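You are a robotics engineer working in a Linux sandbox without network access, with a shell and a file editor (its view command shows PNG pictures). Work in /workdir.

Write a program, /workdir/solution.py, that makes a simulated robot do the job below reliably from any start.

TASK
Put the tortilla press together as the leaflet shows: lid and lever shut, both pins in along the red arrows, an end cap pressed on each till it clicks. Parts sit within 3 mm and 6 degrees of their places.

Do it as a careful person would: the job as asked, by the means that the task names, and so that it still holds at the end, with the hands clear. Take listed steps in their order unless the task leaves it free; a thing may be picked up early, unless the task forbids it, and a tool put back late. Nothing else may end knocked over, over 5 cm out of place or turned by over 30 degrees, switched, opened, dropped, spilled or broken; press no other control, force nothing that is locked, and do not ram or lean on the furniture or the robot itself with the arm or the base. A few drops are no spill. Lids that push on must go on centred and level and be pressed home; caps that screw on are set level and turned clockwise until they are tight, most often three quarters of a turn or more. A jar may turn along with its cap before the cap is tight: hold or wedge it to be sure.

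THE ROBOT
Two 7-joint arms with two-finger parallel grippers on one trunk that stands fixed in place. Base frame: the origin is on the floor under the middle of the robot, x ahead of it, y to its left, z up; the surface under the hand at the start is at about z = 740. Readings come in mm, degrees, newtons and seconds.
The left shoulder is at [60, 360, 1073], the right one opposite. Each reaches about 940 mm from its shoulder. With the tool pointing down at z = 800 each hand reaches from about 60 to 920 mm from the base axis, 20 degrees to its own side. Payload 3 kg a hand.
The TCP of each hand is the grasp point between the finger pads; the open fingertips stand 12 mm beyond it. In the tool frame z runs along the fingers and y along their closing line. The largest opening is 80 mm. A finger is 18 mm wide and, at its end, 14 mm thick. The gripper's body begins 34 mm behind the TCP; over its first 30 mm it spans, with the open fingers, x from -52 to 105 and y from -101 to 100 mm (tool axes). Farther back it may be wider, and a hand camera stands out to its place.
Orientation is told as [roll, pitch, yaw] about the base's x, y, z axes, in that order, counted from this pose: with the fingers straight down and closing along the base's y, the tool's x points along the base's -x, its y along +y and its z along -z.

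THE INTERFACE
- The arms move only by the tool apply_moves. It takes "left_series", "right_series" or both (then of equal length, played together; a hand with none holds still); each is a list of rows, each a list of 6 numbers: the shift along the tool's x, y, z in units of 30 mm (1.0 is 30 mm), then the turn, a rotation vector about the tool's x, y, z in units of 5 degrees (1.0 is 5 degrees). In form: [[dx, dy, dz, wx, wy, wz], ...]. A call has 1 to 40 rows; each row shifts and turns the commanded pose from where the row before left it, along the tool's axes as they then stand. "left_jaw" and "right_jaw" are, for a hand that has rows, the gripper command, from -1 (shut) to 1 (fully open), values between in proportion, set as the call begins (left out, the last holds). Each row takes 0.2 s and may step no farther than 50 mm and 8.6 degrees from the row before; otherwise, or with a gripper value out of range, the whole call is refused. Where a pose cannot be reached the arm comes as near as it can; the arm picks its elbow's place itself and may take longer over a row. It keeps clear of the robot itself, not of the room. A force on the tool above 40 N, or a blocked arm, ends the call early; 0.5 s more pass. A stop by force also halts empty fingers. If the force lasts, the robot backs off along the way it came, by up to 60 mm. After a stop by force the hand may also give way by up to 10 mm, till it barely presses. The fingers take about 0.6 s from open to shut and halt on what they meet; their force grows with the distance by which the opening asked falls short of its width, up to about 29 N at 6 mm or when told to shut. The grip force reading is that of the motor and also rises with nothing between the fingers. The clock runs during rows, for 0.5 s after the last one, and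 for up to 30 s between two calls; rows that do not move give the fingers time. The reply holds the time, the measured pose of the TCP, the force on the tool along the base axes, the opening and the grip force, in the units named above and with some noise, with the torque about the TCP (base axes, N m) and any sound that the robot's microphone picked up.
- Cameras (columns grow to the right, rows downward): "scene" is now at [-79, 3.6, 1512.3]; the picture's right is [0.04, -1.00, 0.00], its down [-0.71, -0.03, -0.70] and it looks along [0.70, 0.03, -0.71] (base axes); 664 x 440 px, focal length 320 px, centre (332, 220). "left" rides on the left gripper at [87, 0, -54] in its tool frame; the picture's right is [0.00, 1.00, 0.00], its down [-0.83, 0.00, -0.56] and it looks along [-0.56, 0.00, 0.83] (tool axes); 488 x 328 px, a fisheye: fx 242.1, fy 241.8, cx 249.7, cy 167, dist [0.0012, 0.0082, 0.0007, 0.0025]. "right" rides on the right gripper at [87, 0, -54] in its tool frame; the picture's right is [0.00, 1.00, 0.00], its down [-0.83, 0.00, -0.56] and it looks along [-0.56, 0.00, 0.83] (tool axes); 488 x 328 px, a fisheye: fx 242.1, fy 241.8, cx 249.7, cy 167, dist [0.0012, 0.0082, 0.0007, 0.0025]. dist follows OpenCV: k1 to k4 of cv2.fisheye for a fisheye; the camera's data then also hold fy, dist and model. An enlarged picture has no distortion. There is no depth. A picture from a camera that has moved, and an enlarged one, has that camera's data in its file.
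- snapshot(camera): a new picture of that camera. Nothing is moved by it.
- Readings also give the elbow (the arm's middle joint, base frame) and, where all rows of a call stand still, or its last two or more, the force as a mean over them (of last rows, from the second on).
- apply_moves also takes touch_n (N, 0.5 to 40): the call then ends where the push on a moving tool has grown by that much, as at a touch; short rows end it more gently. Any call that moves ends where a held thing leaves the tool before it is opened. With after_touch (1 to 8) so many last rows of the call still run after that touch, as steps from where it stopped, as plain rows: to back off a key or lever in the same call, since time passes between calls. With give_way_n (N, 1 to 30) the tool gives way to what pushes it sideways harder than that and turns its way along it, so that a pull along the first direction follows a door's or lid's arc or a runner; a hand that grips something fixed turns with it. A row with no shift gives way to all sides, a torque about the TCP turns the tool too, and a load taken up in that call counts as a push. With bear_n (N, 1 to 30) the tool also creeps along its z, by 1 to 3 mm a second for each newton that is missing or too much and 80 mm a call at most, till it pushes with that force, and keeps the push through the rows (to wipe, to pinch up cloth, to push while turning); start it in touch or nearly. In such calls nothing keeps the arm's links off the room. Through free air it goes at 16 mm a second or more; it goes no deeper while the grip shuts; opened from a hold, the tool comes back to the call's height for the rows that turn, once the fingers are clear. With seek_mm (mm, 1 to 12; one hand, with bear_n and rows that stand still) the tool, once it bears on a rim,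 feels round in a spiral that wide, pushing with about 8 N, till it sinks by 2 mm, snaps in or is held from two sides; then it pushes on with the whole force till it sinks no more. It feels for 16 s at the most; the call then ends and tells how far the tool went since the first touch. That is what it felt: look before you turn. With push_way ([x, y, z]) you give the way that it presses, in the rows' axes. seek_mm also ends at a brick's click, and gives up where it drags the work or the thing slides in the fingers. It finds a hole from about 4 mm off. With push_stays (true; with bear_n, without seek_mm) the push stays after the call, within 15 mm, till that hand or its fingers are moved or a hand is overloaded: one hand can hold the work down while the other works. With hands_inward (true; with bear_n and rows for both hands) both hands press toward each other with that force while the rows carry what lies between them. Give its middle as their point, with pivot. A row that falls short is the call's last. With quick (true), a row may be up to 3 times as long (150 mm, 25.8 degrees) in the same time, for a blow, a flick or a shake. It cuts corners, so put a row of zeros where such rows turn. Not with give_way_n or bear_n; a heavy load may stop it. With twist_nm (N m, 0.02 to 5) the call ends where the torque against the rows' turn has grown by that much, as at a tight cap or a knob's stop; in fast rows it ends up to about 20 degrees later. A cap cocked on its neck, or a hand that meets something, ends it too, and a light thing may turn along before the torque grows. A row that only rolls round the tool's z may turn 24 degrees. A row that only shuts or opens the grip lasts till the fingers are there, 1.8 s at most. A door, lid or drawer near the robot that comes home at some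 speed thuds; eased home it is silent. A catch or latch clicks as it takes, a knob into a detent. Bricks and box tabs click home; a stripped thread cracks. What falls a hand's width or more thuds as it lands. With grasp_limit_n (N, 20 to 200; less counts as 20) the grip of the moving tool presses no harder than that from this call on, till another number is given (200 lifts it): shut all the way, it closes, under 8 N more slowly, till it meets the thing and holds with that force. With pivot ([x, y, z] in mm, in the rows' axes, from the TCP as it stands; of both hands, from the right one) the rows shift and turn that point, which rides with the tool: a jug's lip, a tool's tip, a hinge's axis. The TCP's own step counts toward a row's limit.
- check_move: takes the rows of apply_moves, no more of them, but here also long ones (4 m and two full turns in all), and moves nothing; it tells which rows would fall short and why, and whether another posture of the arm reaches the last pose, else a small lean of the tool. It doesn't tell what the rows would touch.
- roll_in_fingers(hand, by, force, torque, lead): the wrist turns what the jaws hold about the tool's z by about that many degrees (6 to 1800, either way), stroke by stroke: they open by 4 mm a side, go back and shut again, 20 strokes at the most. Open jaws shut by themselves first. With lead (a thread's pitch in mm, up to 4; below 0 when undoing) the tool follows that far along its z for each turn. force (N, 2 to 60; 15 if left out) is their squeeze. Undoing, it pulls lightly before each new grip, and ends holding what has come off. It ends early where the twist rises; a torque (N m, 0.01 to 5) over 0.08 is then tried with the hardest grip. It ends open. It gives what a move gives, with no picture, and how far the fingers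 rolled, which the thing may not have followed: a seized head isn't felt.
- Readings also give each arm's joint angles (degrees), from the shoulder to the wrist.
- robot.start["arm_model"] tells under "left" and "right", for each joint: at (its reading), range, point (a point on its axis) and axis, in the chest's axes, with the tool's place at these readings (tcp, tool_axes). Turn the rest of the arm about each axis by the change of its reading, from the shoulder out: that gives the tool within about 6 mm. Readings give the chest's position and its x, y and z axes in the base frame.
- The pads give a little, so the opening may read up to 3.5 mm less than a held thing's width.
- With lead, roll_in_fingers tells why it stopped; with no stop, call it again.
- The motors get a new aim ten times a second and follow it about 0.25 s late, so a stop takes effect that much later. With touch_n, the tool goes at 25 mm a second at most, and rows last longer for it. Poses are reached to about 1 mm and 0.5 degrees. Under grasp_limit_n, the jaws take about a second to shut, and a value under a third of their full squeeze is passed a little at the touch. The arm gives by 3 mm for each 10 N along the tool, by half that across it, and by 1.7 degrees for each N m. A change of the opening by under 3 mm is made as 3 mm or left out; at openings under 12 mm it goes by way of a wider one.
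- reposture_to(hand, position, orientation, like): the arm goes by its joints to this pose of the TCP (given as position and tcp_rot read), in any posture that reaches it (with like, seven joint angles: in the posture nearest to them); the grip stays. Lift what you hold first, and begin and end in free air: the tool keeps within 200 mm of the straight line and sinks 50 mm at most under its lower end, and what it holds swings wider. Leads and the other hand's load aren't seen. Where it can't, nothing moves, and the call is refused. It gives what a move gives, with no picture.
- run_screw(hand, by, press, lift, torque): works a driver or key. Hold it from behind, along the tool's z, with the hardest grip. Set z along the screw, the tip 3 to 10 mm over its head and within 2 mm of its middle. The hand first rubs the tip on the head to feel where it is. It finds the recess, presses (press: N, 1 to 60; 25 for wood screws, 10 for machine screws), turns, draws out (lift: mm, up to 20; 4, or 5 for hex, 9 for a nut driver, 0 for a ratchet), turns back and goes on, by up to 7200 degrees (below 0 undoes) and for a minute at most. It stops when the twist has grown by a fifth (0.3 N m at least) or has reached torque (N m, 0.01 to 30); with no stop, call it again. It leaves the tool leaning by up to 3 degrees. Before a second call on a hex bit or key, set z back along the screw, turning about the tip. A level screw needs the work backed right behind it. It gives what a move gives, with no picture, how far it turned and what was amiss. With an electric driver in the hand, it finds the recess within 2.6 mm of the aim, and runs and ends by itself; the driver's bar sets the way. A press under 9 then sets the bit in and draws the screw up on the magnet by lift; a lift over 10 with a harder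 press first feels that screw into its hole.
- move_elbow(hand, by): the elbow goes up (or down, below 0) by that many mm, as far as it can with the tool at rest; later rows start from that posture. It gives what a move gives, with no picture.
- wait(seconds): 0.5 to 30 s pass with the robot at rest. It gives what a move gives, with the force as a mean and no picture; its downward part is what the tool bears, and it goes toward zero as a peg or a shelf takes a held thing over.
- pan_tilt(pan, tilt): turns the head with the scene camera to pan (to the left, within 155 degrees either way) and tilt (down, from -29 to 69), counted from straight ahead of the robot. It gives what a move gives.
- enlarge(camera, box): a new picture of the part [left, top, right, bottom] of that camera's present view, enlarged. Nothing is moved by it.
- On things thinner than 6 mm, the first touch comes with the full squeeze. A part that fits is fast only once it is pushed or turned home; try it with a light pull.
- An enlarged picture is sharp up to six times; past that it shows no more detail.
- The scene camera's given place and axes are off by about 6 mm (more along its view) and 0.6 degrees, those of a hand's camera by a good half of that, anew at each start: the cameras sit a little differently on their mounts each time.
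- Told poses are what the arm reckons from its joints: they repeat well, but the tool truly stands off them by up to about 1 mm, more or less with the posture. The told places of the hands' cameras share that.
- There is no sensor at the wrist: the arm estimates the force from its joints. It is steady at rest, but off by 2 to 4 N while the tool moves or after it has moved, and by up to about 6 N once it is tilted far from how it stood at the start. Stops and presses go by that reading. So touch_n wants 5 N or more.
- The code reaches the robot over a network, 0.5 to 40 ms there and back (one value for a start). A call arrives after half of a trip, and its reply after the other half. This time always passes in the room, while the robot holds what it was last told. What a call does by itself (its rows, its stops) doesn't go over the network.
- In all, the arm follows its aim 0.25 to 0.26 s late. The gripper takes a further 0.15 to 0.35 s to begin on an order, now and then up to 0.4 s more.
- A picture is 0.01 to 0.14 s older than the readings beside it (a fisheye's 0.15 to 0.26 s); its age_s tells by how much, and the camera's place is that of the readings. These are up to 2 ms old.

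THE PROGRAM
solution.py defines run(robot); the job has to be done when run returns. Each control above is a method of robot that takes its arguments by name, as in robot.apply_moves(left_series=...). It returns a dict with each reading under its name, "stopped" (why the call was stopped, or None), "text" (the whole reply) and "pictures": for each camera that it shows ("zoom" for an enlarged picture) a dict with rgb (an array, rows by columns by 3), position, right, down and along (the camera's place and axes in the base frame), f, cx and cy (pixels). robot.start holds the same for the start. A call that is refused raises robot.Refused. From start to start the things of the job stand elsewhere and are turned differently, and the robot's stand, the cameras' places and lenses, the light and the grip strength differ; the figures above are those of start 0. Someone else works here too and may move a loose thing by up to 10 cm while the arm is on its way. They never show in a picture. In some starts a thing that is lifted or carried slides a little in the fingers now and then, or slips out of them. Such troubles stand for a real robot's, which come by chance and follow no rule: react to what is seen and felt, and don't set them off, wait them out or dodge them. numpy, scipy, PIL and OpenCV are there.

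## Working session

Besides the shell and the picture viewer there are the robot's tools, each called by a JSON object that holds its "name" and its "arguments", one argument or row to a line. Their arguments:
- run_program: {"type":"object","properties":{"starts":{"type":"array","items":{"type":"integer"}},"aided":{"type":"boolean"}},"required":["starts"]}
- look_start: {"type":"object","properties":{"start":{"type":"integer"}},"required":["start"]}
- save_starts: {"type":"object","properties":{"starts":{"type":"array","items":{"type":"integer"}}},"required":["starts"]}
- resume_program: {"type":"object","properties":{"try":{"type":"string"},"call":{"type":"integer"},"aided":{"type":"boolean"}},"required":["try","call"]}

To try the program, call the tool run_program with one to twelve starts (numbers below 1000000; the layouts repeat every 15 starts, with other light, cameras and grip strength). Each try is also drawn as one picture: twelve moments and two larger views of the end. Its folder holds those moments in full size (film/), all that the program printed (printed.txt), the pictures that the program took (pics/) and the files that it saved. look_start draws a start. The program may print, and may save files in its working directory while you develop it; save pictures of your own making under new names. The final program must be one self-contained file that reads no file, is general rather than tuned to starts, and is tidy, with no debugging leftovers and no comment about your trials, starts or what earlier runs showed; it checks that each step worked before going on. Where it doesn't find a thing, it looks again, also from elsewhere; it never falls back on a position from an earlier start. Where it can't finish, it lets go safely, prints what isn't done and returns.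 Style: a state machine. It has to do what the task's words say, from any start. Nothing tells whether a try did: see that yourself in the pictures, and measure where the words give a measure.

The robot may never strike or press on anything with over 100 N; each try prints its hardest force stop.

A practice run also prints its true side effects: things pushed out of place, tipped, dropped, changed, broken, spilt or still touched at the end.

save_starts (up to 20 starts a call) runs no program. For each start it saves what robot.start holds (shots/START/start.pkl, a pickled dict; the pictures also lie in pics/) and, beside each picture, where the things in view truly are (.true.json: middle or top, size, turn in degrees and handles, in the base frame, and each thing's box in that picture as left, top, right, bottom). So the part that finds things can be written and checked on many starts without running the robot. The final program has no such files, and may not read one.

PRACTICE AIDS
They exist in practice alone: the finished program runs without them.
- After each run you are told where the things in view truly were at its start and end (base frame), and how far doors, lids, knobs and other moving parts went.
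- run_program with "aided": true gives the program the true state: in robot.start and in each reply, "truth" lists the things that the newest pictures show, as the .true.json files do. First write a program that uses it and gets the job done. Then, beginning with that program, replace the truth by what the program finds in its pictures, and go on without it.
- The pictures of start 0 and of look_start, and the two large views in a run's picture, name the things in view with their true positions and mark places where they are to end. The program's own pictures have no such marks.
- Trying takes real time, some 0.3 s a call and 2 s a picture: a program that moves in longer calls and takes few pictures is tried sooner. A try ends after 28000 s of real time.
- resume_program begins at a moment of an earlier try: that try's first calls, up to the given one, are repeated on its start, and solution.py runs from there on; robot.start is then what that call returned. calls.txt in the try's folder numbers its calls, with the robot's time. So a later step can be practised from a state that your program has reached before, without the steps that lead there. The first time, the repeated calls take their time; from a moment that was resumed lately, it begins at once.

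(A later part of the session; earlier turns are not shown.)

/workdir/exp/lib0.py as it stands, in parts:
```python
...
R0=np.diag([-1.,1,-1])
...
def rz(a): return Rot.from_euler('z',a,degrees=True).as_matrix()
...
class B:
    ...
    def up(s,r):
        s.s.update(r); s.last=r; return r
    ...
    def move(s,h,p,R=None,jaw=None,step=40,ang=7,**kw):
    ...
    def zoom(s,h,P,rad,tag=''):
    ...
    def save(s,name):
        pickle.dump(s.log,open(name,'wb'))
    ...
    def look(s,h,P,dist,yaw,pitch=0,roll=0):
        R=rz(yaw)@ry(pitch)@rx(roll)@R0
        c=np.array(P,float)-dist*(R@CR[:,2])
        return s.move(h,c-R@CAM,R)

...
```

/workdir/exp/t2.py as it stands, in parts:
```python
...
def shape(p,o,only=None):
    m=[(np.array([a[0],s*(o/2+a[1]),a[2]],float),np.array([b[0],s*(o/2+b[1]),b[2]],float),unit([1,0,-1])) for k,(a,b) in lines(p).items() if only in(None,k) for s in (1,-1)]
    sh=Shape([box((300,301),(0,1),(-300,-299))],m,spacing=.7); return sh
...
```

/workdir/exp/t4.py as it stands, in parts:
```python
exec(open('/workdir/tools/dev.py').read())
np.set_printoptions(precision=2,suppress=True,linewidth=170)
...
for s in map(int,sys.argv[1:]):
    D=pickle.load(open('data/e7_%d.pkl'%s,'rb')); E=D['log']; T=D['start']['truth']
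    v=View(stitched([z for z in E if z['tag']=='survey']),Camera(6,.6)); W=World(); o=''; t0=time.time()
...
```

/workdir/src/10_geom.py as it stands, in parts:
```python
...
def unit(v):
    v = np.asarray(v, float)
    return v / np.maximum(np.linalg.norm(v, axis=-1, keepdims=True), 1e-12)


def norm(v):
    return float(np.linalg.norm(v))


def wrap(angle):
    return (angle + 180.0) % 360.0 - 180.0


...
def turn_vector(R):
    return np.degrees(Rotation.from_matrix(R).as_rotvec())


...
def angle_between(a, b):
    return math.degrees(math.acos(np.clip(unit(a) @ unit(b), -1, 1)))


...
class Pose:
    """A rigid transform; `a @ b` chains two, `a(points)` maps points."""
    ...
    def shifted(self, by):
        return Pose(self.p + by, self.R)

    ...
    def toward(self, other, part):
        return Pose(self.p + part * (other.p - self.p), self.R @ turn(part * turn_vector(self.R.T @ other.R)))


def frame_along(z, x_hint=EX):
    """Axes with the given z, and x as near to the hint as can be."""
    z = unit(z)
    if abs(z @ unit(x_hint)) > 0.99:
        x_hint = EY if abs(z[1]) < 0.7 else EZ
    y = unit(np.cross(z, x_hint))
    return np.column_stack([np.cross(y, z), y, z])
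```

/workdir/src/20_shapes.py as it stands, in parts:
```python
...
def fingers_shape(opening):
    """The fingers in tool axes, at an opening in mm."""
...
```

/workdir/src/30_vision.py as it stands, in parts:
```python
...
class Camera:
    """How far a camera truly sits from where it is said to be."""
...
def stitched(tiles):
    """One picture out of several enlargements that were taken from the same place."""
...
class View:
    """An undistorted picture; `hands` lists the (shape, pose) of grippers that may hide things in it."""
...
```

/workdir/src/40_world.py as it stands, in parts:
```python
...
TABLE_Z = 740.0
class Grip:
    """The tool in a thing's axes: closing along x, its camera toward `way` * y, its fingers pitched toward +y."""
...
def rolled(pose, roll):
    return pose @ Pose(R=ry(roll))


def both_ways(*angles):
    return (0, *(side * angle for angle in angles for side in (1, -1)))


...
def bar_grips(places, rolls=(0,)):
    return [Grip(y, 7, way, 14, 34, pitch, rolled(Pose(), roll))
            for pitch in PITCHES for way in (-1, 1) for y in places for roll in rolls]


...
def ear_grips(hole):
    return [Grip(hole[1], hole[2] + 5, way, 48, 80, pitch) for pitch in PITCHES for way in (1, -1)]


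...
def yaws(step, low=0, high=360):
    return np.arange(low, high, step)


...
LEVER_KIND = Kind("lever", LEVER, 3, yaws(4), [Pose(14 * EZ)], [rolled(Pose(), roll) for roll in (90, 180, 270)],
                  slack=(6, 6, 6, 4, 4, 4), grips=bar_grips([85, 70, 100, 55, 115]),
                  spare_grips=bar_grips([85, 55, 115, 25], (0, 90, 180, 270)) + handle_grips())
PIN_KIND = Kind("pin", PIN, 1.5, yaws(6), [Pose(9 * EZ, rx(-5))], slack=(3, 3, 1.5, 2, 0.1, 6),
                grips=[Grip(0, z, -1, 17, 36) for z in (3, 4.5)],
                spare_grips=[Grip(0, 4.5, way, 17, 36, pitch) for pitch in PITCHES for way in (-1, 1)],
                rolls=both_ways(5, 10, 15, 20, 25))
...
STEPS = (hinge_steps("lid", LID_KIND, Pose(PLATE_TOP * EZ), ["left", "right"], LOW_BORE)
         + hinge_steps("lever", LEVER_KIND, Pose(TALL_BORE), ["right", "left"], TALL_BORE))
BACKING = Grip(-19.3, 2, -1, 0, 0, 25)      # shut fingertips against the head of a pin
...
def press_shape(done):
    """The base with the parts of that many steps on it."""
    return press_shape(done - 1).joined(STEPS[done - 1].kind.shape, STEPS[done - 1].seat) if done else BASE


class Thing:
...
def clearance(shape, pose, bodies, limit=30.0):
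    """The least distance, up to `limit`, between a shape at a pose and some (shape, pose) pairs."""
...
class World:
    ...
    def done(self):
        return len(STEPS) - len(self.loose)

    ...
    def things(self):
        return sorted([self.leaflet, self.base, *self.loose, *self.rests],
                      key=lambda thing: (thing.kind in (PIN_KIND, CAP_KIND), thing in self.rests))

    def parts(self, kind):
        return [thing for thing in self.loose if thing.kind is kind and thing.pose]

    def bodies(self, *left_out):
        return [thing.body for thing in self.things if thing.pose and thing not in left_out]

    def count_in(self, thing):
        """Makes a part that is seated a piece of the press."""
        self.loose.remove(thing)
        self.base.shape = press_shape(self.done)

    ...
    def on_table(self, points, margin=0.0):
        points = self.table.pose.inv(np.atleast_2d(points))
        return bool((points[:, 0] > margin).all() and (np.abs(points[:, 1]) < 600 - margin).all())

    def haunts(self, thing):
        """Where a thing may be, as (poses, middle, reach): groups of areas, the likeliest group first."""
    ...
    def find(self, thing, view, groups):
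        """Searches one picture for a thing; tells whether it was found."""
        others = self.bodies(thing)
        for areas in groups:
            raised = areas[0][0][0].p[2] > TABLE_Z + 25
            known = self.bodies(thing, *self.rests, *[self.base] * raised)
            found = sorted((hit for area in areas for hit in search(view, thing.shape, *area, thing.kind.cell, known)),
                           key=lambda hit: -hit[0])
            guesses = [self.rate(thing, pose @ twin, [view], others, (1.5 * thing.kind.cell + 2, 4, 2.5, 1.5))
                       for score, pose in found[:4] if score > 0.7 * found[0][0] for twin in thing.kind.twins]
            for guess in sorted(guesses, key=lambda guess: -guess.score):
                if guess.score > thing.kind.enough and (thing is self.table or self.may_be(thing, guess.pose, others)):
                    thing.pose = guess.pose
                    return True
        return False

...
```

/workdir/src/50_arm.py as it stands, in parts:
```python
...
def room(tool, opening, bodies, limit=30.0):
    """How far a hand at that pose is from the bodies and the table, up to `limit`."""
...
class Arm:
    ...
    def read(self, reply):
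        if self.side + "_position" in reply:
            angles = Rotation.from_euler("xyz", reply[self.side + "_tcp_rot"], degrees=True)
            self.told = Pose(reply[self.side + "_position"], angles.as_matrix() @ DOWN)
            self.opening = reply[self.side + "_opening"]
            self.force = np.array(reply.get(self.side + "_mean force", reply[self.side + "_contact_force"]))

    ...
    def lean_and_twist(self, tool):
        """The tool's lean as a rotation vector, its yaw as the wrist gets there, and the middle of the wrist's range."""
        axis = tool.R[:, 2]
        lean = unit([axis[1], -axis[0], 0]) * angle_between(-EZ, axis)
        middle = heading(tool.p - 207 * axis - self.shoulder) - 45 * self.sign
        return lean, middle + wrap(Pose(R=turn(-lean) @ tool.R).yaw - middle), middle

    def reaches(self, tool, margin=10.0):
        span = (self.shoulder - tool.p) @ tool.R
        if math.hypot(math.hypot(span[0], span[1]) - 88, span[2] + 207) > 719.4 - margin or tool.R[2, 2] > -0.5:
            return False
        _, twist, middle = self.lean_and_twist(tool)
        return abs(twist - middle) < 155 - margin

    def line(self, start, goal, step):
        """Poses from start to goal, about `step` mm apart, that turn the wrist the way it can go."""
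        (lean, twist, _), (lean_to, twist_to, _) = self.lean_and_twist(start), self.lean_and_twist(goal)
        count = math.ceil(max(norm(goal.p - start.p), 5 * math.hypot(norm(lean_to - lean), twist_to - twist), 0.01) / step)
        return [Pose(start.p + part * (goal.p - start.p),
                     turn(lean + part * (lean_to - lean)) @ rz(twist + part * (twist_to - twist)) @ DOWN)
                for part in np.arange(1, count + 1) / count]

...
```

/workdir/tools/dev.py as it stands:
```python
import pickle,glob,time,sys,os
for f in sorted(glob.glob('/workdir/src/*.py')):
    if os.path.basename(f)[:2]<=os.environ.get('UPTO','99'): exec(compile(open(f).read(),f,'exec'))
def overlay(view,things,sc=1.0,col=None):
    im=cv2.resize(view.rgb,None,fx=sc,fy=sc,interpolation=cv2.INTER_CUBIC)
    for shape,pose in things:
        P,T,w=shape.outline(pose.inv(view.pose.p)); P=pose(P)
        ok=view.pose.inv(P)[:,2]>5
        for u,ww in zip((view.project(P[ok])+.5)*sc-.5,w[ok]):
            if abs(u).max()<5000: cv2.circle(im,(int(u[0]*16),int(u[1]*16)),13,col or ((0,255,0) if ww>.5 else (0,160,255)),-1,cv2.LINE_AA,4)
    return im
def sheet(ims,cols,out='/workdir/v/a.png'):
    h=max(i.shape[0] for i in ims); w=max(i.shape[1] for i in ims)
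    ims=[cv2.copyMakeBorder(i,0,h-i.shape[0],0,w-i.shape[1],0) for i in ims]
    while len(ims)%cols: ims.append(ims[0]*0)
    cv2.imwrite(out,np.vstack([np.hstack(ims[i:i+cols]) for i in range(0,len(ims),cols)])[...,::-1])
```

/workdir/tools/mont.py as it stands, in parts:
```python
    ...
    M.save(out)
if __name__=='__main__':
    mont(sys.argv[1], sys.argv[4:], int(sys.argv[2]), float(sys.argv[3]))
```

```bash
cd /workdir && cat > src/60_plan.py <<'E'


# ---------------------------------------------------------------- planning

HOVER = 90.0        # mm that a hand stands back from a grip to look at it


def backed(tool, by):
    return tool @ Pose(-by * EZ)


class Seating:
    """How an arm works at the press: its grip, the seat as rolled for it, and how far short of that it stops."""

    def __init__(self, arm, grip, seat, short):
        self.arm, self.grip, self.seat, self.short = arm, grip, seat, short


class Picking:
    """How an arm takes a thing."""

    def __init__(self, arm, thing, grip, roll):
        self.arm, self.thing, self.grip, self.roll = arm, thing, grip, roll

    @property
    def tool(self):
        return rolled(self.thing.pose, self.roll) @ self.grip.pose


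@functools.lru_cache(maxsize=None)
def clears_press(index, grip, roll, short):
    step = STEPS[index]
    base = Pose(TABLE_Z * EZ)
    tool = base @ rolled(step.seat, roll).shifted(short * unit(step.out)) @ grip.pose
    return room(tool, min(grip.opening, 32), [(press_shape(index), base)], 2) > 1


class Planner:
    """Chooses arms, grips and places that are in reach and clear of things."""

    def __init__(self, world, arms):
        self.world, self.arms = world, arms

    def seatings(self, index, base, others, margin=3.0, most_roll=25, grips=None):
        step = STEPS[index]
        for roll, grip in itertools.product(step.kind.rolls, grips or step.kind.grips):
            inserting = step.kind is PIN_KIND and grip is not BACKING
            shorts = [short for short in ((8, 18, 28) if inserting else (0,)) if clears_press(index, grip, roll, short)]
            if abs(roll) > most_roll or not shorts:
                continue
            seat = rolled(step.seat, roll)
            tools = [base @ seat.shifted(by) @ grip.pose for by in (shorts[0] * unit(step.out), step.out / 2, step.out)]
            for arm in (self.arms[side] for side in step.sides):
                if (all(arm.reaches(tool, 6 + margin) for tool in tools)
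                        and all(room(tool, grip.opening, others, margin + 1) > margin for tool in tools)):
                    yield Seating(arm, grip, seat, shorts[0])

    def backings(self, index, base, others, *limits):
        return self.seatings(index, base, others, *limits, grips=[BACKING])

    def pickings(self, thing, grips, arms=None, others=None, margin=8.0):
        others = self.world.bodies(thing) if others is None else others
        for grip, roll, arm in itertools.product(grips, thing.kind.rolls, arms or self.arms.values()):
            picking = Picking(arm, thing, grip, roll)
            tool = picking.tool
            if (arm.reaches(tool, margin) and arm.reaches(backed(tool, HOVER), 0)
                    and room(tool, grip.opening, others, 2) > 1 and room(backed(tool, 30), grip.opening, others, 2) > 1):
                yield picking

    def fetching(self, thing, others=None):
        """The best way to take a part so that the same hand can fit it, as (picking, seating), or None."""
        around = self.world.bodies(thing, self.world.base)
        for seating in self.seatings(self.world.done, self.world.base.pose, around):
            picking = next(self.pickings(thing, [seating.grip], [seating.arm], others), None)
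            if picking:
                return picking, seating
        return None

    def workable(self, base, margin, most_roll):
        """Whether all that is left to do can be done with the base at that pose."""
        world = self.world
        for thorough in (False, True):
            for index in range(world.done, len(STEPS)):
                kind, coming = STEPS[index].kind, [step.kind for step in STEPS[index + 1:]]
                gone = [thing for thing in world.loose if thing.kind not in coming]
                others = world.bodies(world.base, *gone) if thorough else []
                if kind is CAP_KIND and not any(self.backings(index - 1, base, others, margin, most_roll)):
                    return False
                if not any(self.seatings(index, base, others, margin, most_roll)):
                    return False
                for thing in world.parts(kind) if thorough else []:
                    ways = list(itertools.islice(self.pickings(thing, kind.grips, others=[]), 4))
                    press = [(press_shape(index), base)]
                    if ways and all(room(way.tool, way.grip.opening, press, margin + 1) < margin for way in ways):
                        return False
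        return True

    def work_places(self):
        """Poses of the base at which the rest of the job can be done, the best first."""
        world, base = self.world, self.world.base
        others = world.bodies(base)
        poses = [Pose([x, y, base.pose.p[2]], rz(yaw)) for x in range(520, 800, 12) for y in range(-160, 220, 12)
                 for yaw in -90 + np.array(both_ways(10, 20, 30))]
        poses.sort(key=lambda pose: norm(pose.p - base.pose.p) + 3 * abs(pose.yaw + 90))
        poses = [pose for pose in poses if world.on_table(pose(FEET), 22)]
        for margin, most_roll in ((16, 0), (12, 10), (10, 15), (8, 20), (5, 25)):
            good = (pose for pose in poses if clearance(base.shape, pose, others) > margin
                    and self.workable(pose, margin, most_roll))
            yield from itertools.islice(good, 6)

    def tracks(self, goal):
        """Ways for the base to slide to a goal without touching anything, the shortest first."""
        world, base = self.world, self.world.base
        start, others = base.pose, world.bodies(base)
        margin = min(9.0, clearance(base.shape, start, others) - 2)
        edge = min(15.0, world.table.pose.inv(start(FEET))[:, 0].min() - 2)
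        short_turn = wrap(goal.yaw - start.yaw)
        detours = sorted(itertools.product(range(-75, 76, 25), repeat=2), key=norm)
        for detour, turning, shares in itertools.product(detours, (short_turn, short_turn - math.copysign(360, short_turn)),
                                                         ((0.5, 0.5), (0, 1), (0, 0), (1, 1))):
            if abs(turning) > 230:
                continue
            via = (start.p + goal.p) / 2 + [*detour, 0]
            corners = np.array([[*start.p, 0], *([*via, share * turning] for share in shares), [*goal.p, turning]])
            track = [Pose(place[:3], rz(place[3]) @ start.R) for a, b in zip(corners, corners[1:]) if norm(b - a) > 1
                     for place in np.linspace(a, b, math.ceil(norm((b - a) * [1, 1, 1, 3]) / 9) + 1)[1:]]
            if all(world.on_table(pose(FEET), edge) and clearance(base.shape, pose, others) > margin
                   for pose in track[::2]):
                yield track

    def sliding(self):
        """How to bring the base to a work place, as (picking, track), or None."""
        world, base = self.world, self.world.base
        grips = ear_grips(TALL_BORE) * (world.done < 5) + ear_grips(LOW_BORE) * (world.done < 2)
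        grips += [Grip(TALL_BORE[1] + 45, 66, way, 14, 34, pitch) for pitch in PITCHES for way in (1, -1) if world.done > 4]
        pickings, others = list(self.pickings(base, grips)), world.bodies(base)
        for goal in self.work_places():
            for track, picking in itertools.product(itertools.islice(self.tracks(goal), 8), pickings):
                tools = [pose @ picking.grip.pose for pose in track]
                twists = [picking.arm.lean_and_twist(tool)[1] for tool in [picking.tool, *tools]]
                if (np.abs(np.diff(twists)).max() < 90 and all(picking.arm.reaches(tool) for tool in tools)
                        and all(room(tool, 80, others, 9) > 8 for tool in tools[::-2])):
                    return picking, track
        return None

    def handover(self, thing):
        """How one hand takes the lever and the other takes it over, as (picking, lever's pose, seating), or None."""
        seatings = list(self.seatings(self.world.done, self.world.base.pose, self.world.bodies(thing, self.world.base)))
        for picking in self.pickings(thing, bar_grips([70, 55, 115, 130], (90, 180, 270))):
            for seating in seatings:
                given, taken = picking.grip.pose, seating.grip.pose
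                apart = taken.p[1] - given.p[1]
                if (seating.arm is picking.arm or abs(apart) < 55
                        or given.R[1, 0] * apart > 0 or taken.R[1, 0] * apart < 0):
                    continue
                inward = given.R[:, 2] - taken.R[:, 2]
                axes = frame_along(given.R[:, 2] + taken.R[:, 2], inward)
                held = Pose([560, 0, TABLE_Z + 190], frame_along(-EZ, -picking.arm.sign * EY) @ axes.T)
                pose = held @ Pose(-(given.p + taken.p) / 2)
                if picking.arm.reaches(pose @ given) and seating.arm.reaches(pose @ taken):
                    return picking, pose, seating
        return None

    def ferrying(self, thing):
        """How to lay a part where it can be fetched from, as (picking, its new pose), or None."""
        world, kind = self.world, thing.kind
        others = world.bodies(thing)
        pickings = list(itertools.islice(self.pickings(thing, kind.spare_grips, margin=2), 12))
        poses = [Pose([x, y, TABLE_Z + lie.p[2]], rz(yaw) @ lie.R) @ Pose(-thing.shape.middle * [1, 1, 0])
                 for x in range(540, 860, 40) for y in range(-440, 520, 40) for yaw in yaws(30) for lie in kind.lies]
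        poses.sort(key=lambda pose: norm(pose(thing.shape.middle) - thing.middle) + pose.gap(thing.pose)[1] / 2)
        for pose in poses if pickings else []:
            if world.on_table(pose(thing.shape.corners), 30) and clearance(thing.shape, pose, others) > 20:
                laid = Thing(kind)
                laid.pose = pose
                for picking in pickings:
                    for down in self.pickings(laid, [picking.grip], [picking.arm], others, 15):
                        if self.fetching(laid, others):
                            return picking, rolled(pose, down.roll)
        return None
E
cat > exp/t5.py <<'E'
exec(open('/workdir/tools/dev.py').read())
np.set_printoptions(precision=1,suppress=True,linewidth=170)
def world_of(s):
    fn='data/w_%d.pkl'%s
    D=pickle.load(open('data/e7_%d.pkl'%s,'rb')); E=D['log']; T=D['start']['truth']; W=World()
    if os.path.exists(fn):
        for th,(p,R) in zip([W.table]+W.things,pickle.load(open(fn,'rb'))): th.pose=Pose(p,R)
        return W,D
    v=View(stitched([z for z in E if z['tag']=='survey']),Camera(6,.6))
    for th in [W.table]+W.things: assert W.find(th,v,W.haunts(th)),th.name
    for th in W.things[::-1]+[W.table]:
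        c=[np.array(x['centre'])-th.middle for x in T if x['name'].endswith(th.name)]
        if c and th is not W.leaflet: e=min(c,key=norm)*[1,1,0]
        th.pose=th.pose.shifted(e)
    pickle.dump([(th.pose.p,th.pose.R) for th in [W.table]+W.things],open(fn,'wb'))
    return W,D
class R_: pass
if __name__=='__main__':
  for s in map(int,sys.argv[1:]):
    W,D=world_of(s); r=R_(); r.start=D['start']; rig=Rig(r,W); P=Planner(W,rig.arms); t=time.time()
    o='%d edge %.0f ok0=%d'%(s,W.table.pose.p[0],P.workable(W.base.pose,3,10))
    pl=P.sliding()
    if pl:
        pk,tr=pl; W.base.pose=tr[-1]; o+=' -> %s %s grip y%d n%d'%(tr[-1].p[:2],round(tr[-1].yaw),pk.grip.pose.p[1],len(tr))+pk.arm.side[0]
    else: o+=' NO SLIDE'
    o+=' %.1fs'%(time.time()-t)
    for k,st in enumerate(STEPS):
        ths=W.parts(st.kind); f=[P.fetching(th) for th in ths]; th=ths[0]
        if any(f):
            pk,se=[x for x in f if x][0]; th=pk.thing
            o+=' | %s %s r%d/%d s%d'%(th.name,pk.arm.side[0],pk.roll,turn_vector((st.seat.inv@se.seat).R)[1],se.short)
            if k%3==0: o+=' y%d w%d p%d'%(pk.grip.pose.p[1],np.sign(pk.grip.pose.R[1,0]),angle_between(pk.grip.pose.R[:,2],-EZ)+.5)
        else:
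            h=P.handover(th) if k==3 else None
            if h: o+=' | HANDOVER %s %s %s'%(h[0].grip.pose,h[1],h[2].grip.pose)
            else:
                h=P.ferrying(th); o+=' | FERRY %s'%(h and (h[0].grip.pose,h[1]),)
        W.count_in(th)
    print(o,'%.1fs'%(time.time()-t))
E
python3 exp/t5.py 0 1 2 3 4 5 6 7 8 9 10 11 12 13 14
```

```text
Traceback (most recent call last):
  File "/workdir/exp/t5.py", line 20, in <module>
    W,D=world_of(s); r=R_(); r.start=D['start']; rig=Rig(r,W); P=Planner(W,rig.arms); t=time.time()
        ~~~~~~~~^^^
  File "/workdir/exp/t5.py", line 10, in world_of
    for th in [W.table]+W.things: assert W.find(th,v,W.haunts(th)),th.name
                                         ~~~~~~^^^^^^^^^^^^^^^^^^^
  File "/workdir/src/40_world.py", line 218, in find
    known = self.bodies(thing, *self.rests, *[self.base] * raised)
                                             ~~~~~~~~~~~~^~~~~~~~
TypeError: can't multiply sequence by non-int of type 'numpy.bool'
```

```bash
cd /workdir && sed -i 's/            raised = areas\[0\]\[0\]\[0\].p\[2\] > TABLE_Z + 25/            under = [self.base] if areas[0][0][0].p[2] > TABLE_Z + 25 else []/; s/\*\[self.base\] \* raised)/*under)/' src/40_world.py && timeout 550 python3 exp/t5.py 0 1 2 3 4 5 6 7 8 9 10 11 12 13 14
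```

```text
0 edge 526 ok0=0 -> [700.  68.] -100 grip y-100 n14l 20.0s | lid l r0/0 s0 y12 w-1 p0 | pin r r-15/-4 s28 | cap l r0/0 s0 | lever r r0/0 s0 y85 w-1 p0 | pin r r0/0 s8 | cap l r0/0 s0 20.0s
1 edge 559 ok0=0 -> [676.  80.] -110 grip y-100 n54l 6.2s | lid l r0/0 s0 y12 w1 p0 | pin r r0/0 s8 | cap l r0/0 s0 | lever r r0/0 s0 y100 w1 p0 | pin r r0/0 s8 | cap l r0/0 s0 6.3s
2 edge 529 ok0=0 NO SLIDE 22.3s | lid l r0/0 s0 y12 w1 p0 | FERRY None | cap l r0/0 s0 | FERRY ((0.0, 159.3, 10.8 | 180.0, -11.3, 90.0), (747.2, -330.3, 754.0 | 0.0, 0.0, 60.0)) | FERRY None | cap l r0/0 s0 57.9s
3 edge 533 ok0=0 -> [688. 116.] -100 grip y-100 n12l 17.8s | lid l r0/0 s0 y12 w1 p0 | pin r r0/-14 s28 | cap l r0/0 s0 | HANDOVER (7.0, 130.0, 0.0 | -90.0, 0.0, 90.0) (460.0, -0.0, 925.1 | 0.0, -45.0, -90.0) (0.0, 70.0, 7.0 | 180.0, 0.0, -90.0) | pin r r0/0 s8 | cap l r0/0 s0 17.9s
4 edge 535 ok0=0 -> [712.  80.] -90 grip y-100 n4l 14.6s | lid l r0/0 s0 y12 w1 p0 | pin r r0/-20 s28 | cap l r0/0 s0 | lever r r0/0 s0 y85 w-1 p0 | pin r r0/0 s8 | cap l r0/9 s0 14.6s
5 edge 528 ok0=0 -> [712.  44.] -100 grip y-100 n60l 3.5s | lid l r0/0 s0 y12 w1 p0 | pin r r0/-9 s28 | cap l r0/4 s0 | FERRY ((0.0, 178.9, 14.7 | 180.0, -11.3, 90.0), (920.7, -200.0, 754.0 | 0.0, 0.0, 90.0)) | pin r r0/0 s8 | cap l r0/0 s0 3.9s
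6 edge 631 ok0=0 NO SLIDE 6.4s | FERRY ((0.0, 70.0, 27.0 | 180.0, 0.0, 90.0), (827.2, 387.4, 740.0 | 0.0, 0.0, 30.0)) | FERRY None | FERRY None | lever r r0/0 s0 y55 w-1 p10 | pin r r0/-4 s8 | FERRY None 47.6s
7 edge 532 ok0=0 NO SLIDE 21.4s | lid l r0/0 s0 y12 w1 p0 | FERRY None | cap l r0/0 s0 | lever r r0/0 s0 y85 w-1 p0 | FERRY None | FERRY None 89.6s
8 edge 528 ok0=0 -> [652. 116.] -120 grip y-100 n14l 8.7s | lid l r0/0 s0 y12 w1 p0 | pin r r0/0 s8 | cap l r0/4 s0 | FERRY None | pin r r0/0 s8 | cap l r0/0 s0 9.0s
9 edge 527 ok0=0 -> [712.  80.] -100 grip y-100 n14l 7.5s | lid l r0/0 s0 y12 w1 p0 | pin r r0/-14 s28 | cap l r0/4 s0 | FERRY ((-2.1, 197.8, 22.3 | -163.6, 25.7, -85.7), (732.8, -410.3, 754.0 | 0.0, 0.0, -60.0)) | pin r r0/0 s8 | cap l r0/0 s0 7.9s
10 edge 556 ok0=0 NO SLIDE 18.4s | lid l r0/0 s0 y12 w1 p0 | FERRY None | cap l r0/0 s0 | FERRY ((0.0, 198.6, 18.7 | 180.0, 11.3, -90.0), (652.8, -410.3, 754.0 | 0.0, 0.0, -60.0)) | FERRY None | FERRY None 68.6s
11 edge 528 ok0=0 -> [688. 104.] -100 grip y-100 n6l 21.3s | lid l r0/0 s0 y12 w1 p0 | pin r r0/-9 s28 | cap l r0/0 s0 | lever r r0/0 s0 y70 w-1 p0 | pin r r0/0 s8 | cap l r0/0 s0 21.4s
12 edge 556 ok0=0 -> [688.  44.] -100 grip y-100 n42l 12.0s | lid l r0/0 s0 y12 w1 p0 | pin r r0/-4 s28 | cap l r0/0 s0 | FERRY None | pin r r0/0 s8 | cap l r0/0 s0 12.4s
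13 edge 531 ok0=0 -> [676. 152.] -120 grip y-100 n60l 16.7s | lid l r0/0 s0 y12 w-1 p0 | pin r r0/-9 s28 | cap l r15/4 s0 | FERRY ((0.0, 198.6, 18.7 | 180.0, -11.3, 90.0), (867.2, -229.7, 754.0 | 0.0, 0.0, 120.0)) | pin r r0/0 s8 | cap l r0/0 s0 17.0s
14 edge 523 ok0=0 NO SLIDE 20.5s | lid l r0/0 s0 y12 w1 p0 | FERRY None | FERRY None | FERRY ((0.0, 178.9, 14.7 | 180.0, -11.3, 90.0), (649.7, -192.8, 754.0 | 0.0, 0.0, -150.0)) | pin r r0/-9 s8 | FERRY None 106.3s
```

```bash
cd /workdir && python3 - <<'E'
p='src/50_arm.py'; s=open(p).read()
old=s[s.index('    def reaches(self'):s.index('    def line(self')]
new='''    def spans(self, tool, margin):
        """Whether the arm is long enough; the tool may hold many positions."""
        x, y, z = ((self.shoulder - tool.p) @ tool.R).T
        return np.hypot(np.hypot(x, y) - 88, z + 207) < 719.4 - margin

    def reaches(self, tool, margin=10.0):
        if tool.R[2, 2] > -0.5 or not self.spans(tool, margin):
            return False
        _, twist, middle = self.lean_and_twist(tool)
        return abs(twist - middle) < 155 - margin

'''
s=s.replace(old,new); open(p,'w').write(s)
p='src/40_world.py'; s=open(p).read()
s=s.replace("grips=[Grip(0, z, -1, 17, 36) for z in (3, 4.5)],","grips=[Grip(0, 3, -1, 17, 36)],").replace("spare_grips=[Grip(0, 4.5, way","spare_grips=[Grip(0, 3, way")
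open(p,'w').write(s)
p='src/60_plan.py'; s=open(p).read()
s=s.replace('''        return rolled(self.thing.pose, self.roll) @ self.grip.pose
''','''        tool = rolled(self.thing.pose, self.roll) @ self.grip.pose
        lowest = tool(fingers_shape(self.grip.opening).corners)[:, 2].min()
        return tool.shifted(np.clip(TABLE_Z + 1.5 - lowest, 0, 4) * EZ)
''')
s=s.replace('''    def __init__(self, arm, grip, seat, short):
        self.arm, self.grip, self.seat, self.short = arm, grip, seat, short
''','''    def __init__(self, arm, grip, seat, short, cost):
        self.arm, self.grip, self.seat, self.short, self.cost = arm, grip, seat, short, cost
''')
old=s[s.index('@functools.lru_cache(maxsize=None)\ndef clears_press'):s.index('    def pickings(')]
new='''@functools.lru_cache(maxsize=None)
def approaches(index, grip):
    """The ways to a step's seat that keep a hand off the press, as (roll, short, tool poses in the base's axes)."""
    step, base, ways = STEPS[index], Pose(TABLE_Z * EZ), []
    for roll in step.kind.rolls:
        for short in (8, 18, 28) if step.kind is PIN_KIND and grip is not BACKING else (0,):
            out = step.out / 3 if grip is BACKING else step.out
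            tools = [rolled(step.seat, roll).shifted(by) @ grip.pose for by in (short * unit(out), out)]
            if room(base @ tools[0], min(grip.opening, 32), [(press_shape(index), base)], 2) > 1:
                ways.append((roll, short, [*tools, tools[0].toward(tools[1], 0.5)]))
                break
    return ways


class Planner:
    """Chooses arms, grips and places that are in reach and clear of things."""

    def __init__(self, world, arms):
        self.world, self.arms = world, arms

    def seatings(self, index, base, others, grips=None, margin=2.0):
        """The ways to work at a step's seat, roughly the best first; they cost more where they lean or are tight."""
        step = STEPS[index]
        for rank, grip in enumerate(grips or step.kind.grips):
            for (roll, short, tools), side in itertools.product(approaches(index, grip), step.sides):
                arm, tools, gap = self.arms[side], [base @ tool for tool in tools], 20.0
                if all(arm.reaches(tool, 6 + 2 * margin) for tool in tools):
                    for tool in tools:
                        gap = room(tool, grip.opening, others, gap) if gap > margin else gap
                    if gap > margin:
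                        cost = abs(roll) + 100 / gap - 5 + 10 * rank / len(step.kind.grips)
                        yield Seating(arm, grip, rolled(step.seat, roll), short, cost)

    def seating(self, *arguments):
        return min(itertools.islice(self.seatings(*arguments), 3), key=lambda seating: seating.cost, default=None)

'''
s=s.replace(old,new)
old=s[s.index('    def workable('):s.index('    def tracks(')]
new='''    def tasks(self, first):
        """What the hands have to do at the press from a step on to the end of its hinge, as (step's index, grips)."""
        last = first // 3 * 3 + 2
        return [(last - 1, [BACKING])] + [(index, STEPS[index].kind.grips) for index in range(last, first - 1, -1)]

    def hinge_cost(self, base, first, margin):
        """How awkward those tasks are with the base at that pose; infinite if one can't be done."""
        world, cost = self.world, 0.0
        for index, grips in self.tasks(first):
            coming = [step.kind for step in STEPS[index + 1:]]
            others = world.bodies(world.base, *(thing for thing in world.loose if thing.kind not in coming))
            seating = self.seating(index, base, others, grips, margin)
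            if seating is None:
                return math.inf
            cost += seating.cost
        return cost

    def blocks(self, base):
        """Whether the press at that pose would be in the way of taking the next parts."""
        for index in range(self.world.done, self.world.done // 3 * 3 + 3):
            kind, press = STEPS[index].kind, [(press_shape(index), base)]
            ways = [way for thing in self.world.parts(kind)
                    for way in itertools.islice(self.pickings(thing, kind.grips, others=[]), 4)]
            if ways and all(room(way.tool, way.grip.opening, press, 9) < 8 for way in ways):
                return True
        return False

    def work_places(self):
        """Poses of the base at which the present hinge can be finished, the best first."""
        world, base, rated = self.world, self.world.base, []
        others = world.bodies(base)
        grid = np.array([[x, y, base.pose.p[2]] for x in range(540, 840, 15) for y in range(-120, 300, 15)])
        for yaw in range(-150, -49, 10):
            poses = Pose(grid, rz(yaw))
            spanned = [np.any([self.arms[side].spans(poses @ tools[0], 16) for grip in grips[:10]
                               for _, _, tools in approaches(index, grip) for side in STEPS[index].sides], axis=0)
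                       for index, grips in self.tasks(world.done)]
            for place in grid[np.all(spanned, axis=0)]:
                pose = Pose(place, poses.R)
                if world.on_table(pose(FEET), 22) and clearance(base.shape, pose, others, 11) > 10:
                    rated.append((self.hinge_cost(pose, world.done, 5) + norm(place - base.pose.p) / 20, pose))
        rated = sorted((pair for pair in rated if pair[0] < math.inf), key=lambda pair: pair[0])[:60]
        if world.done < 3:
            rated = [(cost + min(self.hinge_cost(pose, 3, 5) / 2, 20), pose) for cost, pose in rated]
        return (pose for _, pose in sorted(rated, key=lambda pair: pair[0]) if not self.blocks(pose))

'''
s=s.replace(old,new)
open(p,'w').write(s)
p='exp/t5.py'; s=open(p).read()
s=s.replace("e=min(c,key=norm)*[1,1,0]","e=min(c,key=norm)*[1,1,0]").replace("        th.pose=th.pose.shifted(e)\n","        th.pose=th.pose.shifted(e)\n        if th.kind is LEVER_KIND: th.pose=th.pose.shifted(EZ*(740-th.pose(LEVER.corners)[:,2].min()))\n")
old=s[s.index("    o='%d edge"):s.index("        ths=W.parts")]
new='''    o='%d edge %.0f'%(s,W.table.pose.p[0])
    for k,st in enumerate(STEPS):
        c=P.hinge_cost(W.base.pose,k,2)
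        if k%3==0 and (c>60 or P.blocks(W.base.pose)):
            pl=P.sliding()
            if pl:
                pk,tr=pl; W.base.pose=tr[-1]; o+=' -> %s %s grip y%d n%d'%(tr[-1].p[:2],round(tr[-1].yaw),pk.grip.pose.p[1],len(tr))+pk.arm.side[0]
            else: o+=' NO SLIDE (%d places)'%len(list(P.work_places())); break
            o+=' %.1fs'%(time.time()-t)
        if k%3==0: o+=' c%.0f'%P.hinge_cost(W.base.pose,k,2)
'''
s=s.replace(old,new).replace("h=P.ferrying(th); o+=' | FERRY %s'%(h and (h[0].grip.pose,h[1]),)","o+=' | FERRY'")
open(p,'w').write(s)
E
rm data/w_*; (timeout 550 python3 exp/t5.py 0 1 2 3 4 5 6 7 > /tmp/a.txt 2>&1 &  timeout 550 python3 exp/t5.py 8 9 10 11 12 13 14 > /tmp/b.txt 2>&1; wait); cat /tmp/a.txt /tmp/b.txt
```

```text
0 edge 526 -> [660.  90.] -110 grip y-100 n18l 5.4s c0 | lid l r0/0 s0 y12 w-1 p0 | pin r r-15/0 s8 | cap l r0/0 s0 NO SLIDE (0 places) 59.0s
1 edge 559 -> [675. 120.] -110 grip y-100 n54l 1.5s c5 | lid l r0/0 s0 y12 w1 p0 | pin r r0/-4 s28 | cap l r0/0 s0 NO SLIDE (0 places) 35.0s
2 edge 529 -> [660. 120.] -100 grip y-100 n36l 3.1s c8 | lid l r0/0 s0 y12 w1 p0 | pin r r0/-4 s28 | cap l r0/0 s0 NO SLIDE (0 places) 34.8s
3 edge 533 -> [645. 135.] -120 grip y-100 n18l 3.5s c0 | lid l r0/0 s0 y12 w1 p0 | pin r r0/0 s8 | cap l r0/0 s0 -> [660. 105.] -100 grip y-100 n8l 27.5s c0 | HANDOVER (7.0, 115.0, 0.0 | -90.0, 0.0, 90.0) (475.0, -0.0, 925.1 | 0.0, -45.0, -90.0) (0.0, 55.0, 7.0 | 180.0, 0.0, -90.0) | pin r r0/0 s8 | cap l r0/0 s0 27.7s
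4 edge 535 NO SLIDE (0 places) 7.0s
5 edge 528 -> [630. 105.] -130 grip y-100 n50l 4.9s c0 | FERRY | pin r r0/0 s8 | cap l r0/0 s0 NO SLIDE (0 places) 54.3s
6 edge 631 NO SLIDE (0 places) 0.1s
7 edge 532 -> [645. 150.] -120 grip y-100 n52l 2.0s c7 | lid l r0/0 s0 y12 w-1 p0 | pin r r0/0 s8 | cap l r0/0 s0 NO SLIDE (0 places) 15.2s
8 edge 528 -> [645. 105.] -110 grip y-100 n12l 5.4s c3 | lid l r0/0 s0 y12 w1 p0 | pin r r0/0 s8 | cap l r0/0 s0 NO SLIDE (0 places) 57.6s
9 edge 527 -> [630. 135.] -130 grip y-100 n26r 3.5s c1 | lid l r0/0 s0 y12 w-1 p0 | pin r r0/0 s8 | cap l r0/0 s0 -> [645. 120.] -110 grip y-100 n8r 32.2s c0 | FERRY | pin r r0/0 s8 | cap l r0/0 s0 32.5s
10 edge 556 -> [705.  30.] -100 grip y-100 n58l 2.3s c12 | lid l r0/0 s0 y12 w1 p0 | pin r r0/-4 s28 | cap l r0/4 s0 NO SLIDE (0 places) 30.4s
11 edge 528 -> [660. 135.] -120 grip y-100 n12r 3.7s c0 | lid l r0/0 s0 y12 w1 p0 | pin r r0/0 s8 | cap l r0/0 s0 c0 | lever r r0/0 s0 y85 w-1 p0 | pin r r0/0 s8 | cap l r0/0 s0 3.7s
12 edge 556 -> [675.  90.] -110 grip y-100 n40l 1.8s c0 | lid l r0/0 s0 y12 w1 p0 | pin r r0/0 s8 | cap l r0/0 s0 -> [690.  75.] -100 grip y-100 n6l 18.5s c0 | FERRY | pin r r0/0 s8 | cap l r0/0 s0 18.6s
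13 edge 531 -> [645. 150.] -120 grip y-100 n64l 3.5s c0 | lid l r0/0 s0 y12 w-1 p0 | pin r r0/0 s8 | cap l r15/0 s0 NO SLIDE (0 places) 65.0s
14 edge 523 NO SLIDE (0 places) 4.2s
```

```bash
cd /workdir && python3 - <<'E'
p='src/60_plan.py'; s=open(p).read()
s=s.replace("if ways and all(room(way.tool, way.grip.opening, press, 9) < 8 for way in ways):","if ways and all(clearance(PALM, way.tool, press) < 12 for way in ways):")
old=s[s.index('    def work_places('):s.index('    def tracks(')]
new='''    def work_places(self):
        """Poses of the base at which the present hinge can be finished, the best first."""
        world, base, poses, rated = self.world, self.world.base, [], []
        grid = np.array([[x, y, base.pose.p[2]] for x in range(540, 840, 15) for y in range(-120, 300, 15)])
        for yaw in range(-150, -49, 10):
            spanned = [np.any([self.arms[side].spans(Pose(grid, rz(yaw)) @ tools[0], 16) for grip in grips[:10]
                               for _, _, tools in approaches(index, grip) for side in STEPS[index].sides], axis=0)
                       for index, grips in self.tasks(world.done)]
            poses += [Pose(place, rz(yaw)) for place in grid[np.all(spanned, axis=0)]]
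        others = world.bodies(base)
        for effort, pose in sorted(((norm(pose.p - base.pose.p) / 15 + abs(pose.yaw + 100) / 10, pose) for pose in poses),
                                   key=lambda pair: pair[0]):
            if sum(cost < effort + 2 for cost, _ in rated) >= 8:
                break
            if world.on_table(pose(FEET), 22) and clearance(base.shape, pose, others, 11) > 10:
                cost = self.hinge_cost(pose, world.done, 5)
                if cost < math.inf:
                    later = min(self.hinge_cost(pose, 3, 5) / 2, 10) if world.done < 3 else 0
                    rated.append((effort + cost + later, pose))
        return (pose for _, pose in sorted(rated, key=lambda pair: pair[0]) if not self.blocks(pose))

'''
s=s.replace(old,new)
open(p,'w').write(s)
E
(timeout 550 python3 exp/t5.py 0 1 2 3 4 5 6 7 > /tmp/a.txt 2>&1 &  timeout 550 python3 exp/t5.py 8 9 10 11 12 13 14 > /tmp/b.txt 2>&1; wait); cat /tmp/a.txt /tmp/b.txt
cat > exp/t6.py <<'E'
__name__='x'; exec(open('/workdir/exp/t5.py').read())
s=int(sys.argv[1]); W,D=world_of(s); r=R_(); r.start=D['start']; rig=Rig(r,W); P=Planner(W,rig.arms)
for k in (0,1,2,3,4,5): print(k,[(a,b) for a,b,c in approaches(k,STEPS[k].kind.grips[0])])
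print([(a,b) for a,b,c in approaches(1,BACKING)])
for yaw in map(int,sys.argv[2:]):
  print('yaw',yaw)
  for x in range(810,600,-15):
    o=''
    for y in range(240,-60,-15):
        p=Pose([x,y,740],rz(yaw)); ch=''
        if not W.on_table(p(FEET),22): ch='_'
        elif clearance(BASE,p,W.bodies(W.base),11)<=10: ch='#'
        else:
            for (i,g),n in zip(P.tasks(0),'bcpl'):
                if not P.seating(i,p,[],g,5): ch=n; break
                if not P.seating(i,p,W.bodies(W.base,*W.parts(LID_KIND)),g,5): ch=n.upper(); break
        o+=ch or '.'
    if o.strip('_'): print(x,o)
E
python3 exp/t6.py 6 -90 -110 -130 -70; python3 exp/t6.py 14 -90 -110 -130 | tail -n +8
```

```text
0 edge 526 -> [660.  90.] -110 grip y-100 n18l 3.6s c0 | lid l r0/0 s0 y12 w-1 p0 | pin r r-15/0 s8 | cap l r0/0 s0 c0 | lever r r0/0 s0 y85 w-1 p0 | pin r r0/0 s8 | cap l r0/0 s0 3.7s
1 edge 559 -> [675. 105.] -110 grip y-100 n54l 1.7s c6 | lid l r0/0 s0 y12 w1 p0 | pin r r0/-4 s28 | cap l r0/0 s0 c0 | lever r r0/0 s0 y70 w1 p10 | pin r r0/0 s8 | cap l r0/0 s0 1.8s
2 edge 529 -> [660. 120.] -100 grip y-100 n36l 3.5s c8 | lid l r0/0 s0 y12 w1 p0 | pin r r0/-4 s28 | cap l r0/0 s0 c0 | FERRY | pin r r0/0 s8 | cap l r0/0 s0 3.8s
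3 edge 533 -> [645. 135.] -120 grip y-100 n18l 2.6s c0 | lid l r0/0 s0 y12 w1 p0 | pin r r0/0 s8 | cap l r0/0 s0 -> [660. 105.] -100 grip y-100 n8l 2.9s c0 | HANDOVER (7.0, 115.0, 0.0 | -90.0, 0.0, 90.0) (475.0, -0.0, 925.1 | 0.0, -45.0, -90.0) (0.0, 55.0, 7.0 | 180.0, 0.0, -90.0) | pin r r0/0 s8 | cap l r0/0 s0 3.0s
4 edge 535 -> [645. 120.] -120 grip y-100 n16l 2.3s c0 | lid l r0/0 s0 y12 w1 p0 | pin r r0/0 s8 | cap l r0/0 s0 c0 | lever r r0/0 s0 y100 w-1 p0 | pin r r0/0 s8 | cap l r0/0 s0 2.4s
5 edge 528 -> [660. 135.] -120 grip y-100 n54l 3.5s c0 | lid l r0/0 s0 y12 w1 p0 | pin r r0/0 s8 | cap l r0/0 s0 NO SLIDE (0 places) 4.2s
6 edge 631 NO SLIDE (0 places) 0.3s
7 edge 532 -> [645. 150.] -120 grip y-100 n52l 4.0s c7 | lid l r0/0 s0 y12 w-1 p0 | pin r r0/0 s8 | cap l r0/0 s0 c0 | lever r r0/0 s0 y85 w-1 p0 | pin r r0/0 s8 | cap l r0/0 s0 4.1s
8 edge 528 -> [645. 105.] -110 grip y-100 n12l 5.1s c3 | lid l r0/0 s0 y12 w1 p0 | pin r r0/0 s8 | cap l r0/0 s0 c0 | lever r r0/0 s0 y100 w1 p0 | pin r r0/0 s8 | cap l r0/0 s0 5.3s
9 edge 527 -> [630. 135.] -130 grip y-100 n26r 3.3s c1 | lid l r0/0 s0 y12 w-1 p0 | pin r r0/0 s8 | cap l r0/0 s0 -> [660. 120.] -100 grip y-100 n12r 3.7s c0 | FERRY | pin r r0/0 s8 | cap l r0/0 s0 3.9s
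10 edge 556 -> [705.  30.] -100 grip y-100 n58l 2.3s c12 | lid l r0/0 s0 y12 w1 p0 | pin r r0/-4 s28 | cap l r0/4 s0 c0 | FERRY | pin r r0/0 s8 | cap l r0/0 s0 2.5s
11 edge 528 -> [660. 135.] -120 grip y-100 n12r 2.4s c0 | lid l r0/0 s0 y12 w1 p0 | pin r r0/0 s8 | cap l r0/0 s0 c0 | lever r r0/0 s0 y85 w-1 p0 | pin r r0/0 s8 | cap l r0/0 s0 2.5s
12 edge 556 -> [675.  90.] -110 grip y-100 n40l 1.2s c0 | lid l r0/0 s0 y12 w1 p0 | pin r r0/0 s8 | cap l r0/0 s0 c0 | FERRY | pin r r0/0 s8 | cap l r0/0 s0 1.3s
13 edge 531 -> [645. 150.] -120 grip y-100 n64l 3.0s c0 | lid l r0/0 s0 y12 w-1 p0 | pin r r0/0 s8 | cap l r15/0 s0 c0 | lever r r0/0 s0 y85 w-1 p0 | pin r r0/0 s8 | cap l r0/0 s0 3.0s
14 edge 523 NO SLIDE (0 places) 4.7s
0 [(0, 0)]
1 [(0, 8), (5, 8), (-5, 28), (10, 8), (-10, 28), (15, 8), (-15, 28), (20, 8), (-20, 28), (25, 28)]
2 [(0, 0), (5, 0), (-5, 0), (10, 0), (-10, 0), (-15, 0)]
3 [(0, 0)]
4 [(0, 8), (5, 8), (-5, 8), (10, 8), (-10, 8), (15, 8), (-15, 8), (20, 8), (-20, 8), (25, 8), (-25, 8)]
5 [(0, 0), (5, 0), (-5, 0), (10, 0), (-10, 0), (15, 0), (-15, 0)]
[(0, 0), (5, 0), (-5, 0), (10, 0), (-10, 0), (15, 0), (-15, 0), (20, 0), (25, 0)]
yaw -90
810 bbbbbbbbbbbbbbbb####
795 bbbbbbbbbbbbbbbb####
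780 bbbbbbbbbbbbbbbb####
765 bbbbbbbbbbbbbbbbb###
yaw -110
810 bbbbbbbbbbbbbbbb####
795 #bbbbbbbbbbbbbbb####
780 #bbbbbbbbbbbbBBB####
765 ##bbbbbbbbbBBBBcc###
750 ##bbbbbbbccccBcBB###
yaw -130
810 bbbbbbbbbbbBBBBc####
795 bbbbbbbbbBBBBBBB####
780 ###bbbbcBBBBBBBB####
765 ###bbccccBBBBBB#####
750 ###ccccccccccB######
735 ####ccccccccccc#####
yaw -70
810 bbbbbbbbbbbbbbbb####
795 bbbbbbbbbbbbbbbb####
780 bbbbbbbbbbbbbbbb####
765 #bbbbbbbbbbbbbbbb###
750 #bbbbbbbbbbbbbbbb###
yaw -90
810 bbbbbb##############
795 bbbbbb##############
780 bbbbbb##############
765 bbbbbb##############
750 bbbbbb##############
735 bbbbbb##############
720 bbbbbb##############
705 ###bbb##############
690 ####bb##############
675 ####bb##############
660 ####BBP#############
645 ____##B#############
yaw -110
810 bbbbbb##############
795 bbbbbb##############
780 bbbbbb##############
765 bbbbbb##############
750 bbbbbb##############
735 bbbbbb##############
720 bbbbbB##############
705 ###BBB##############
690 ####################
675 ####################
660 ####################
645 ####################
yaw -130
810 bbbbbb##############
795 bbbbbb##############
780 bbbbbb##############
765 bbbbb###############
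750 bbbBB###############
735 bbBB################
720 bcccc###############
705 ###BB###############
690 ####################
675 ####################
660 ####################
645 ####################
630 ####################
```

```bash
cd /workdir && cat > exp/e11.py <<'E'
def run(robot):
    b=B(robot)
    W=lambda: b.up(robot.wait(seconds=.6))
    b.move('right',[480,-150,1000],R0)
    p,R=b.pose('right')
    b.look('left',p+[-30,0,70],330,-90,-50); W(); b.zoom('left',p+[-30,0,70],110,'hand')
    b.move('right',[480,-150,1000],rz(60)@R0); W(); b.zoom('left',p+[0,0,70],130,'hand')
    b.save('e11.pkl')
E
cat exp/lib0.py exp/e11.py > solution.py
```

```text
(no output)
```

{"name": "run_program", "arguments": {
  "starts": [6],
  "aided": true
}}

```text
start 6: the program ran to its end; ended at 10 s after 7 calls; force stops 0; side effects: none; picture: runs/014_start6/film.png
truly, at the start (base frame, mm): press base middle [808.0, 80.0, 776.0], turned -44.0 degrees; press lid middle [881.0, 397.0, 753.0], turned 71.0 degrees; press lever middle [795.0, -360.0, 756.0], turned -55.0 degrees; hinge pin middle [740.0, -129.0, 770.0], turned 6.0 degrees; hinge pin middle [810.0, -122.0, 770.0], turned 6.0 degrees; end cap middle [685.0, 375.0, 769.0], turned 163.0 degrees; end cap middle [668.0, 317.0, 769.0], turned 163.0 degrees; cap rest middle [677.0, 346.0, 751.0], turned -107.0 degrees; pin rest middle [775.0, -128.0, 755.0], turned -84.0 degrees; lever rest middle [827.0, -270.0, 751.0], turned -105.0 degrees
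truly, at the end (base frame, mm): press base middle [808.0, 80.0, 776.0], turned -44.0 degrees; press lid middle [881.0, 397.0, 753.0], turned 71.0 degrees; press lever middle [795.0, -360.0, 756.0], turned -55.0 degrees; hinge pin middle [740.0, -129.0, 770.0], turned 6.0 degrees; hinge pin middle [810.0, -122.0, 770.0], turned 6.0 degrees; end cap middle [685.0, 375.0, 769.0], turned 163.0 degrees; end cap middle [668.0, 317.0, 769.0], turned 163.0 degrees; pin rest middle [775.0, -128.0, 755.0], turned -84.0 degrees; lever rest middle [827.0, -270.0, 751.0], turned -105.0 degrees
right -> [ 480. -150. 1000.] [0. 0. 0.] err [-0.4 -0.3 -0.6] 0.1 F [-0.9, 1.1, -0.1] T [-0.2, 0.03, 0.07] open 80.0 0.1 stop None 
left -> [ 449.6   80.7 1134.9] [  0. -50. -90.] err [ 0.1 -0.1 -0.3] 0.2 F [0.6, -0.8, -1.4] T [-0.11, -0.19, -0.17] open 80.0 0.0 stop None 
right -> [ 480. -150. 1000.] [ 0.  0. 60.] err [-0.2 -0.4 -0.1] 0.2 F [0.6, 0.9, -0.5] T [-0.37, 0.12, 0.06] open 80.0 0.0 stop None
```

```bash
cd /workdir && python3 - <<'E'
exec(open('/workdir/tools/dev.py').read())
E=pickle.load(open('runs/014_start6/e11.pkl','rb'))
ims=[]
cam=rod(MOUNT.p,-MOUNT.R[:,2],[(-2,17),(25,17)],sides=4)
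for z,yaw in zip(E,(0,60)):
    v=View(z,Camera(1,1)); T=Pose([479.7,-150.3,999.6],rz(yaw)@DOWN)
    ims.append(overlay(v,[(PALM,T),(fingers_shape(80),T)],1.5))
sheet(ims,2)
E
```

```text
(no output)
```

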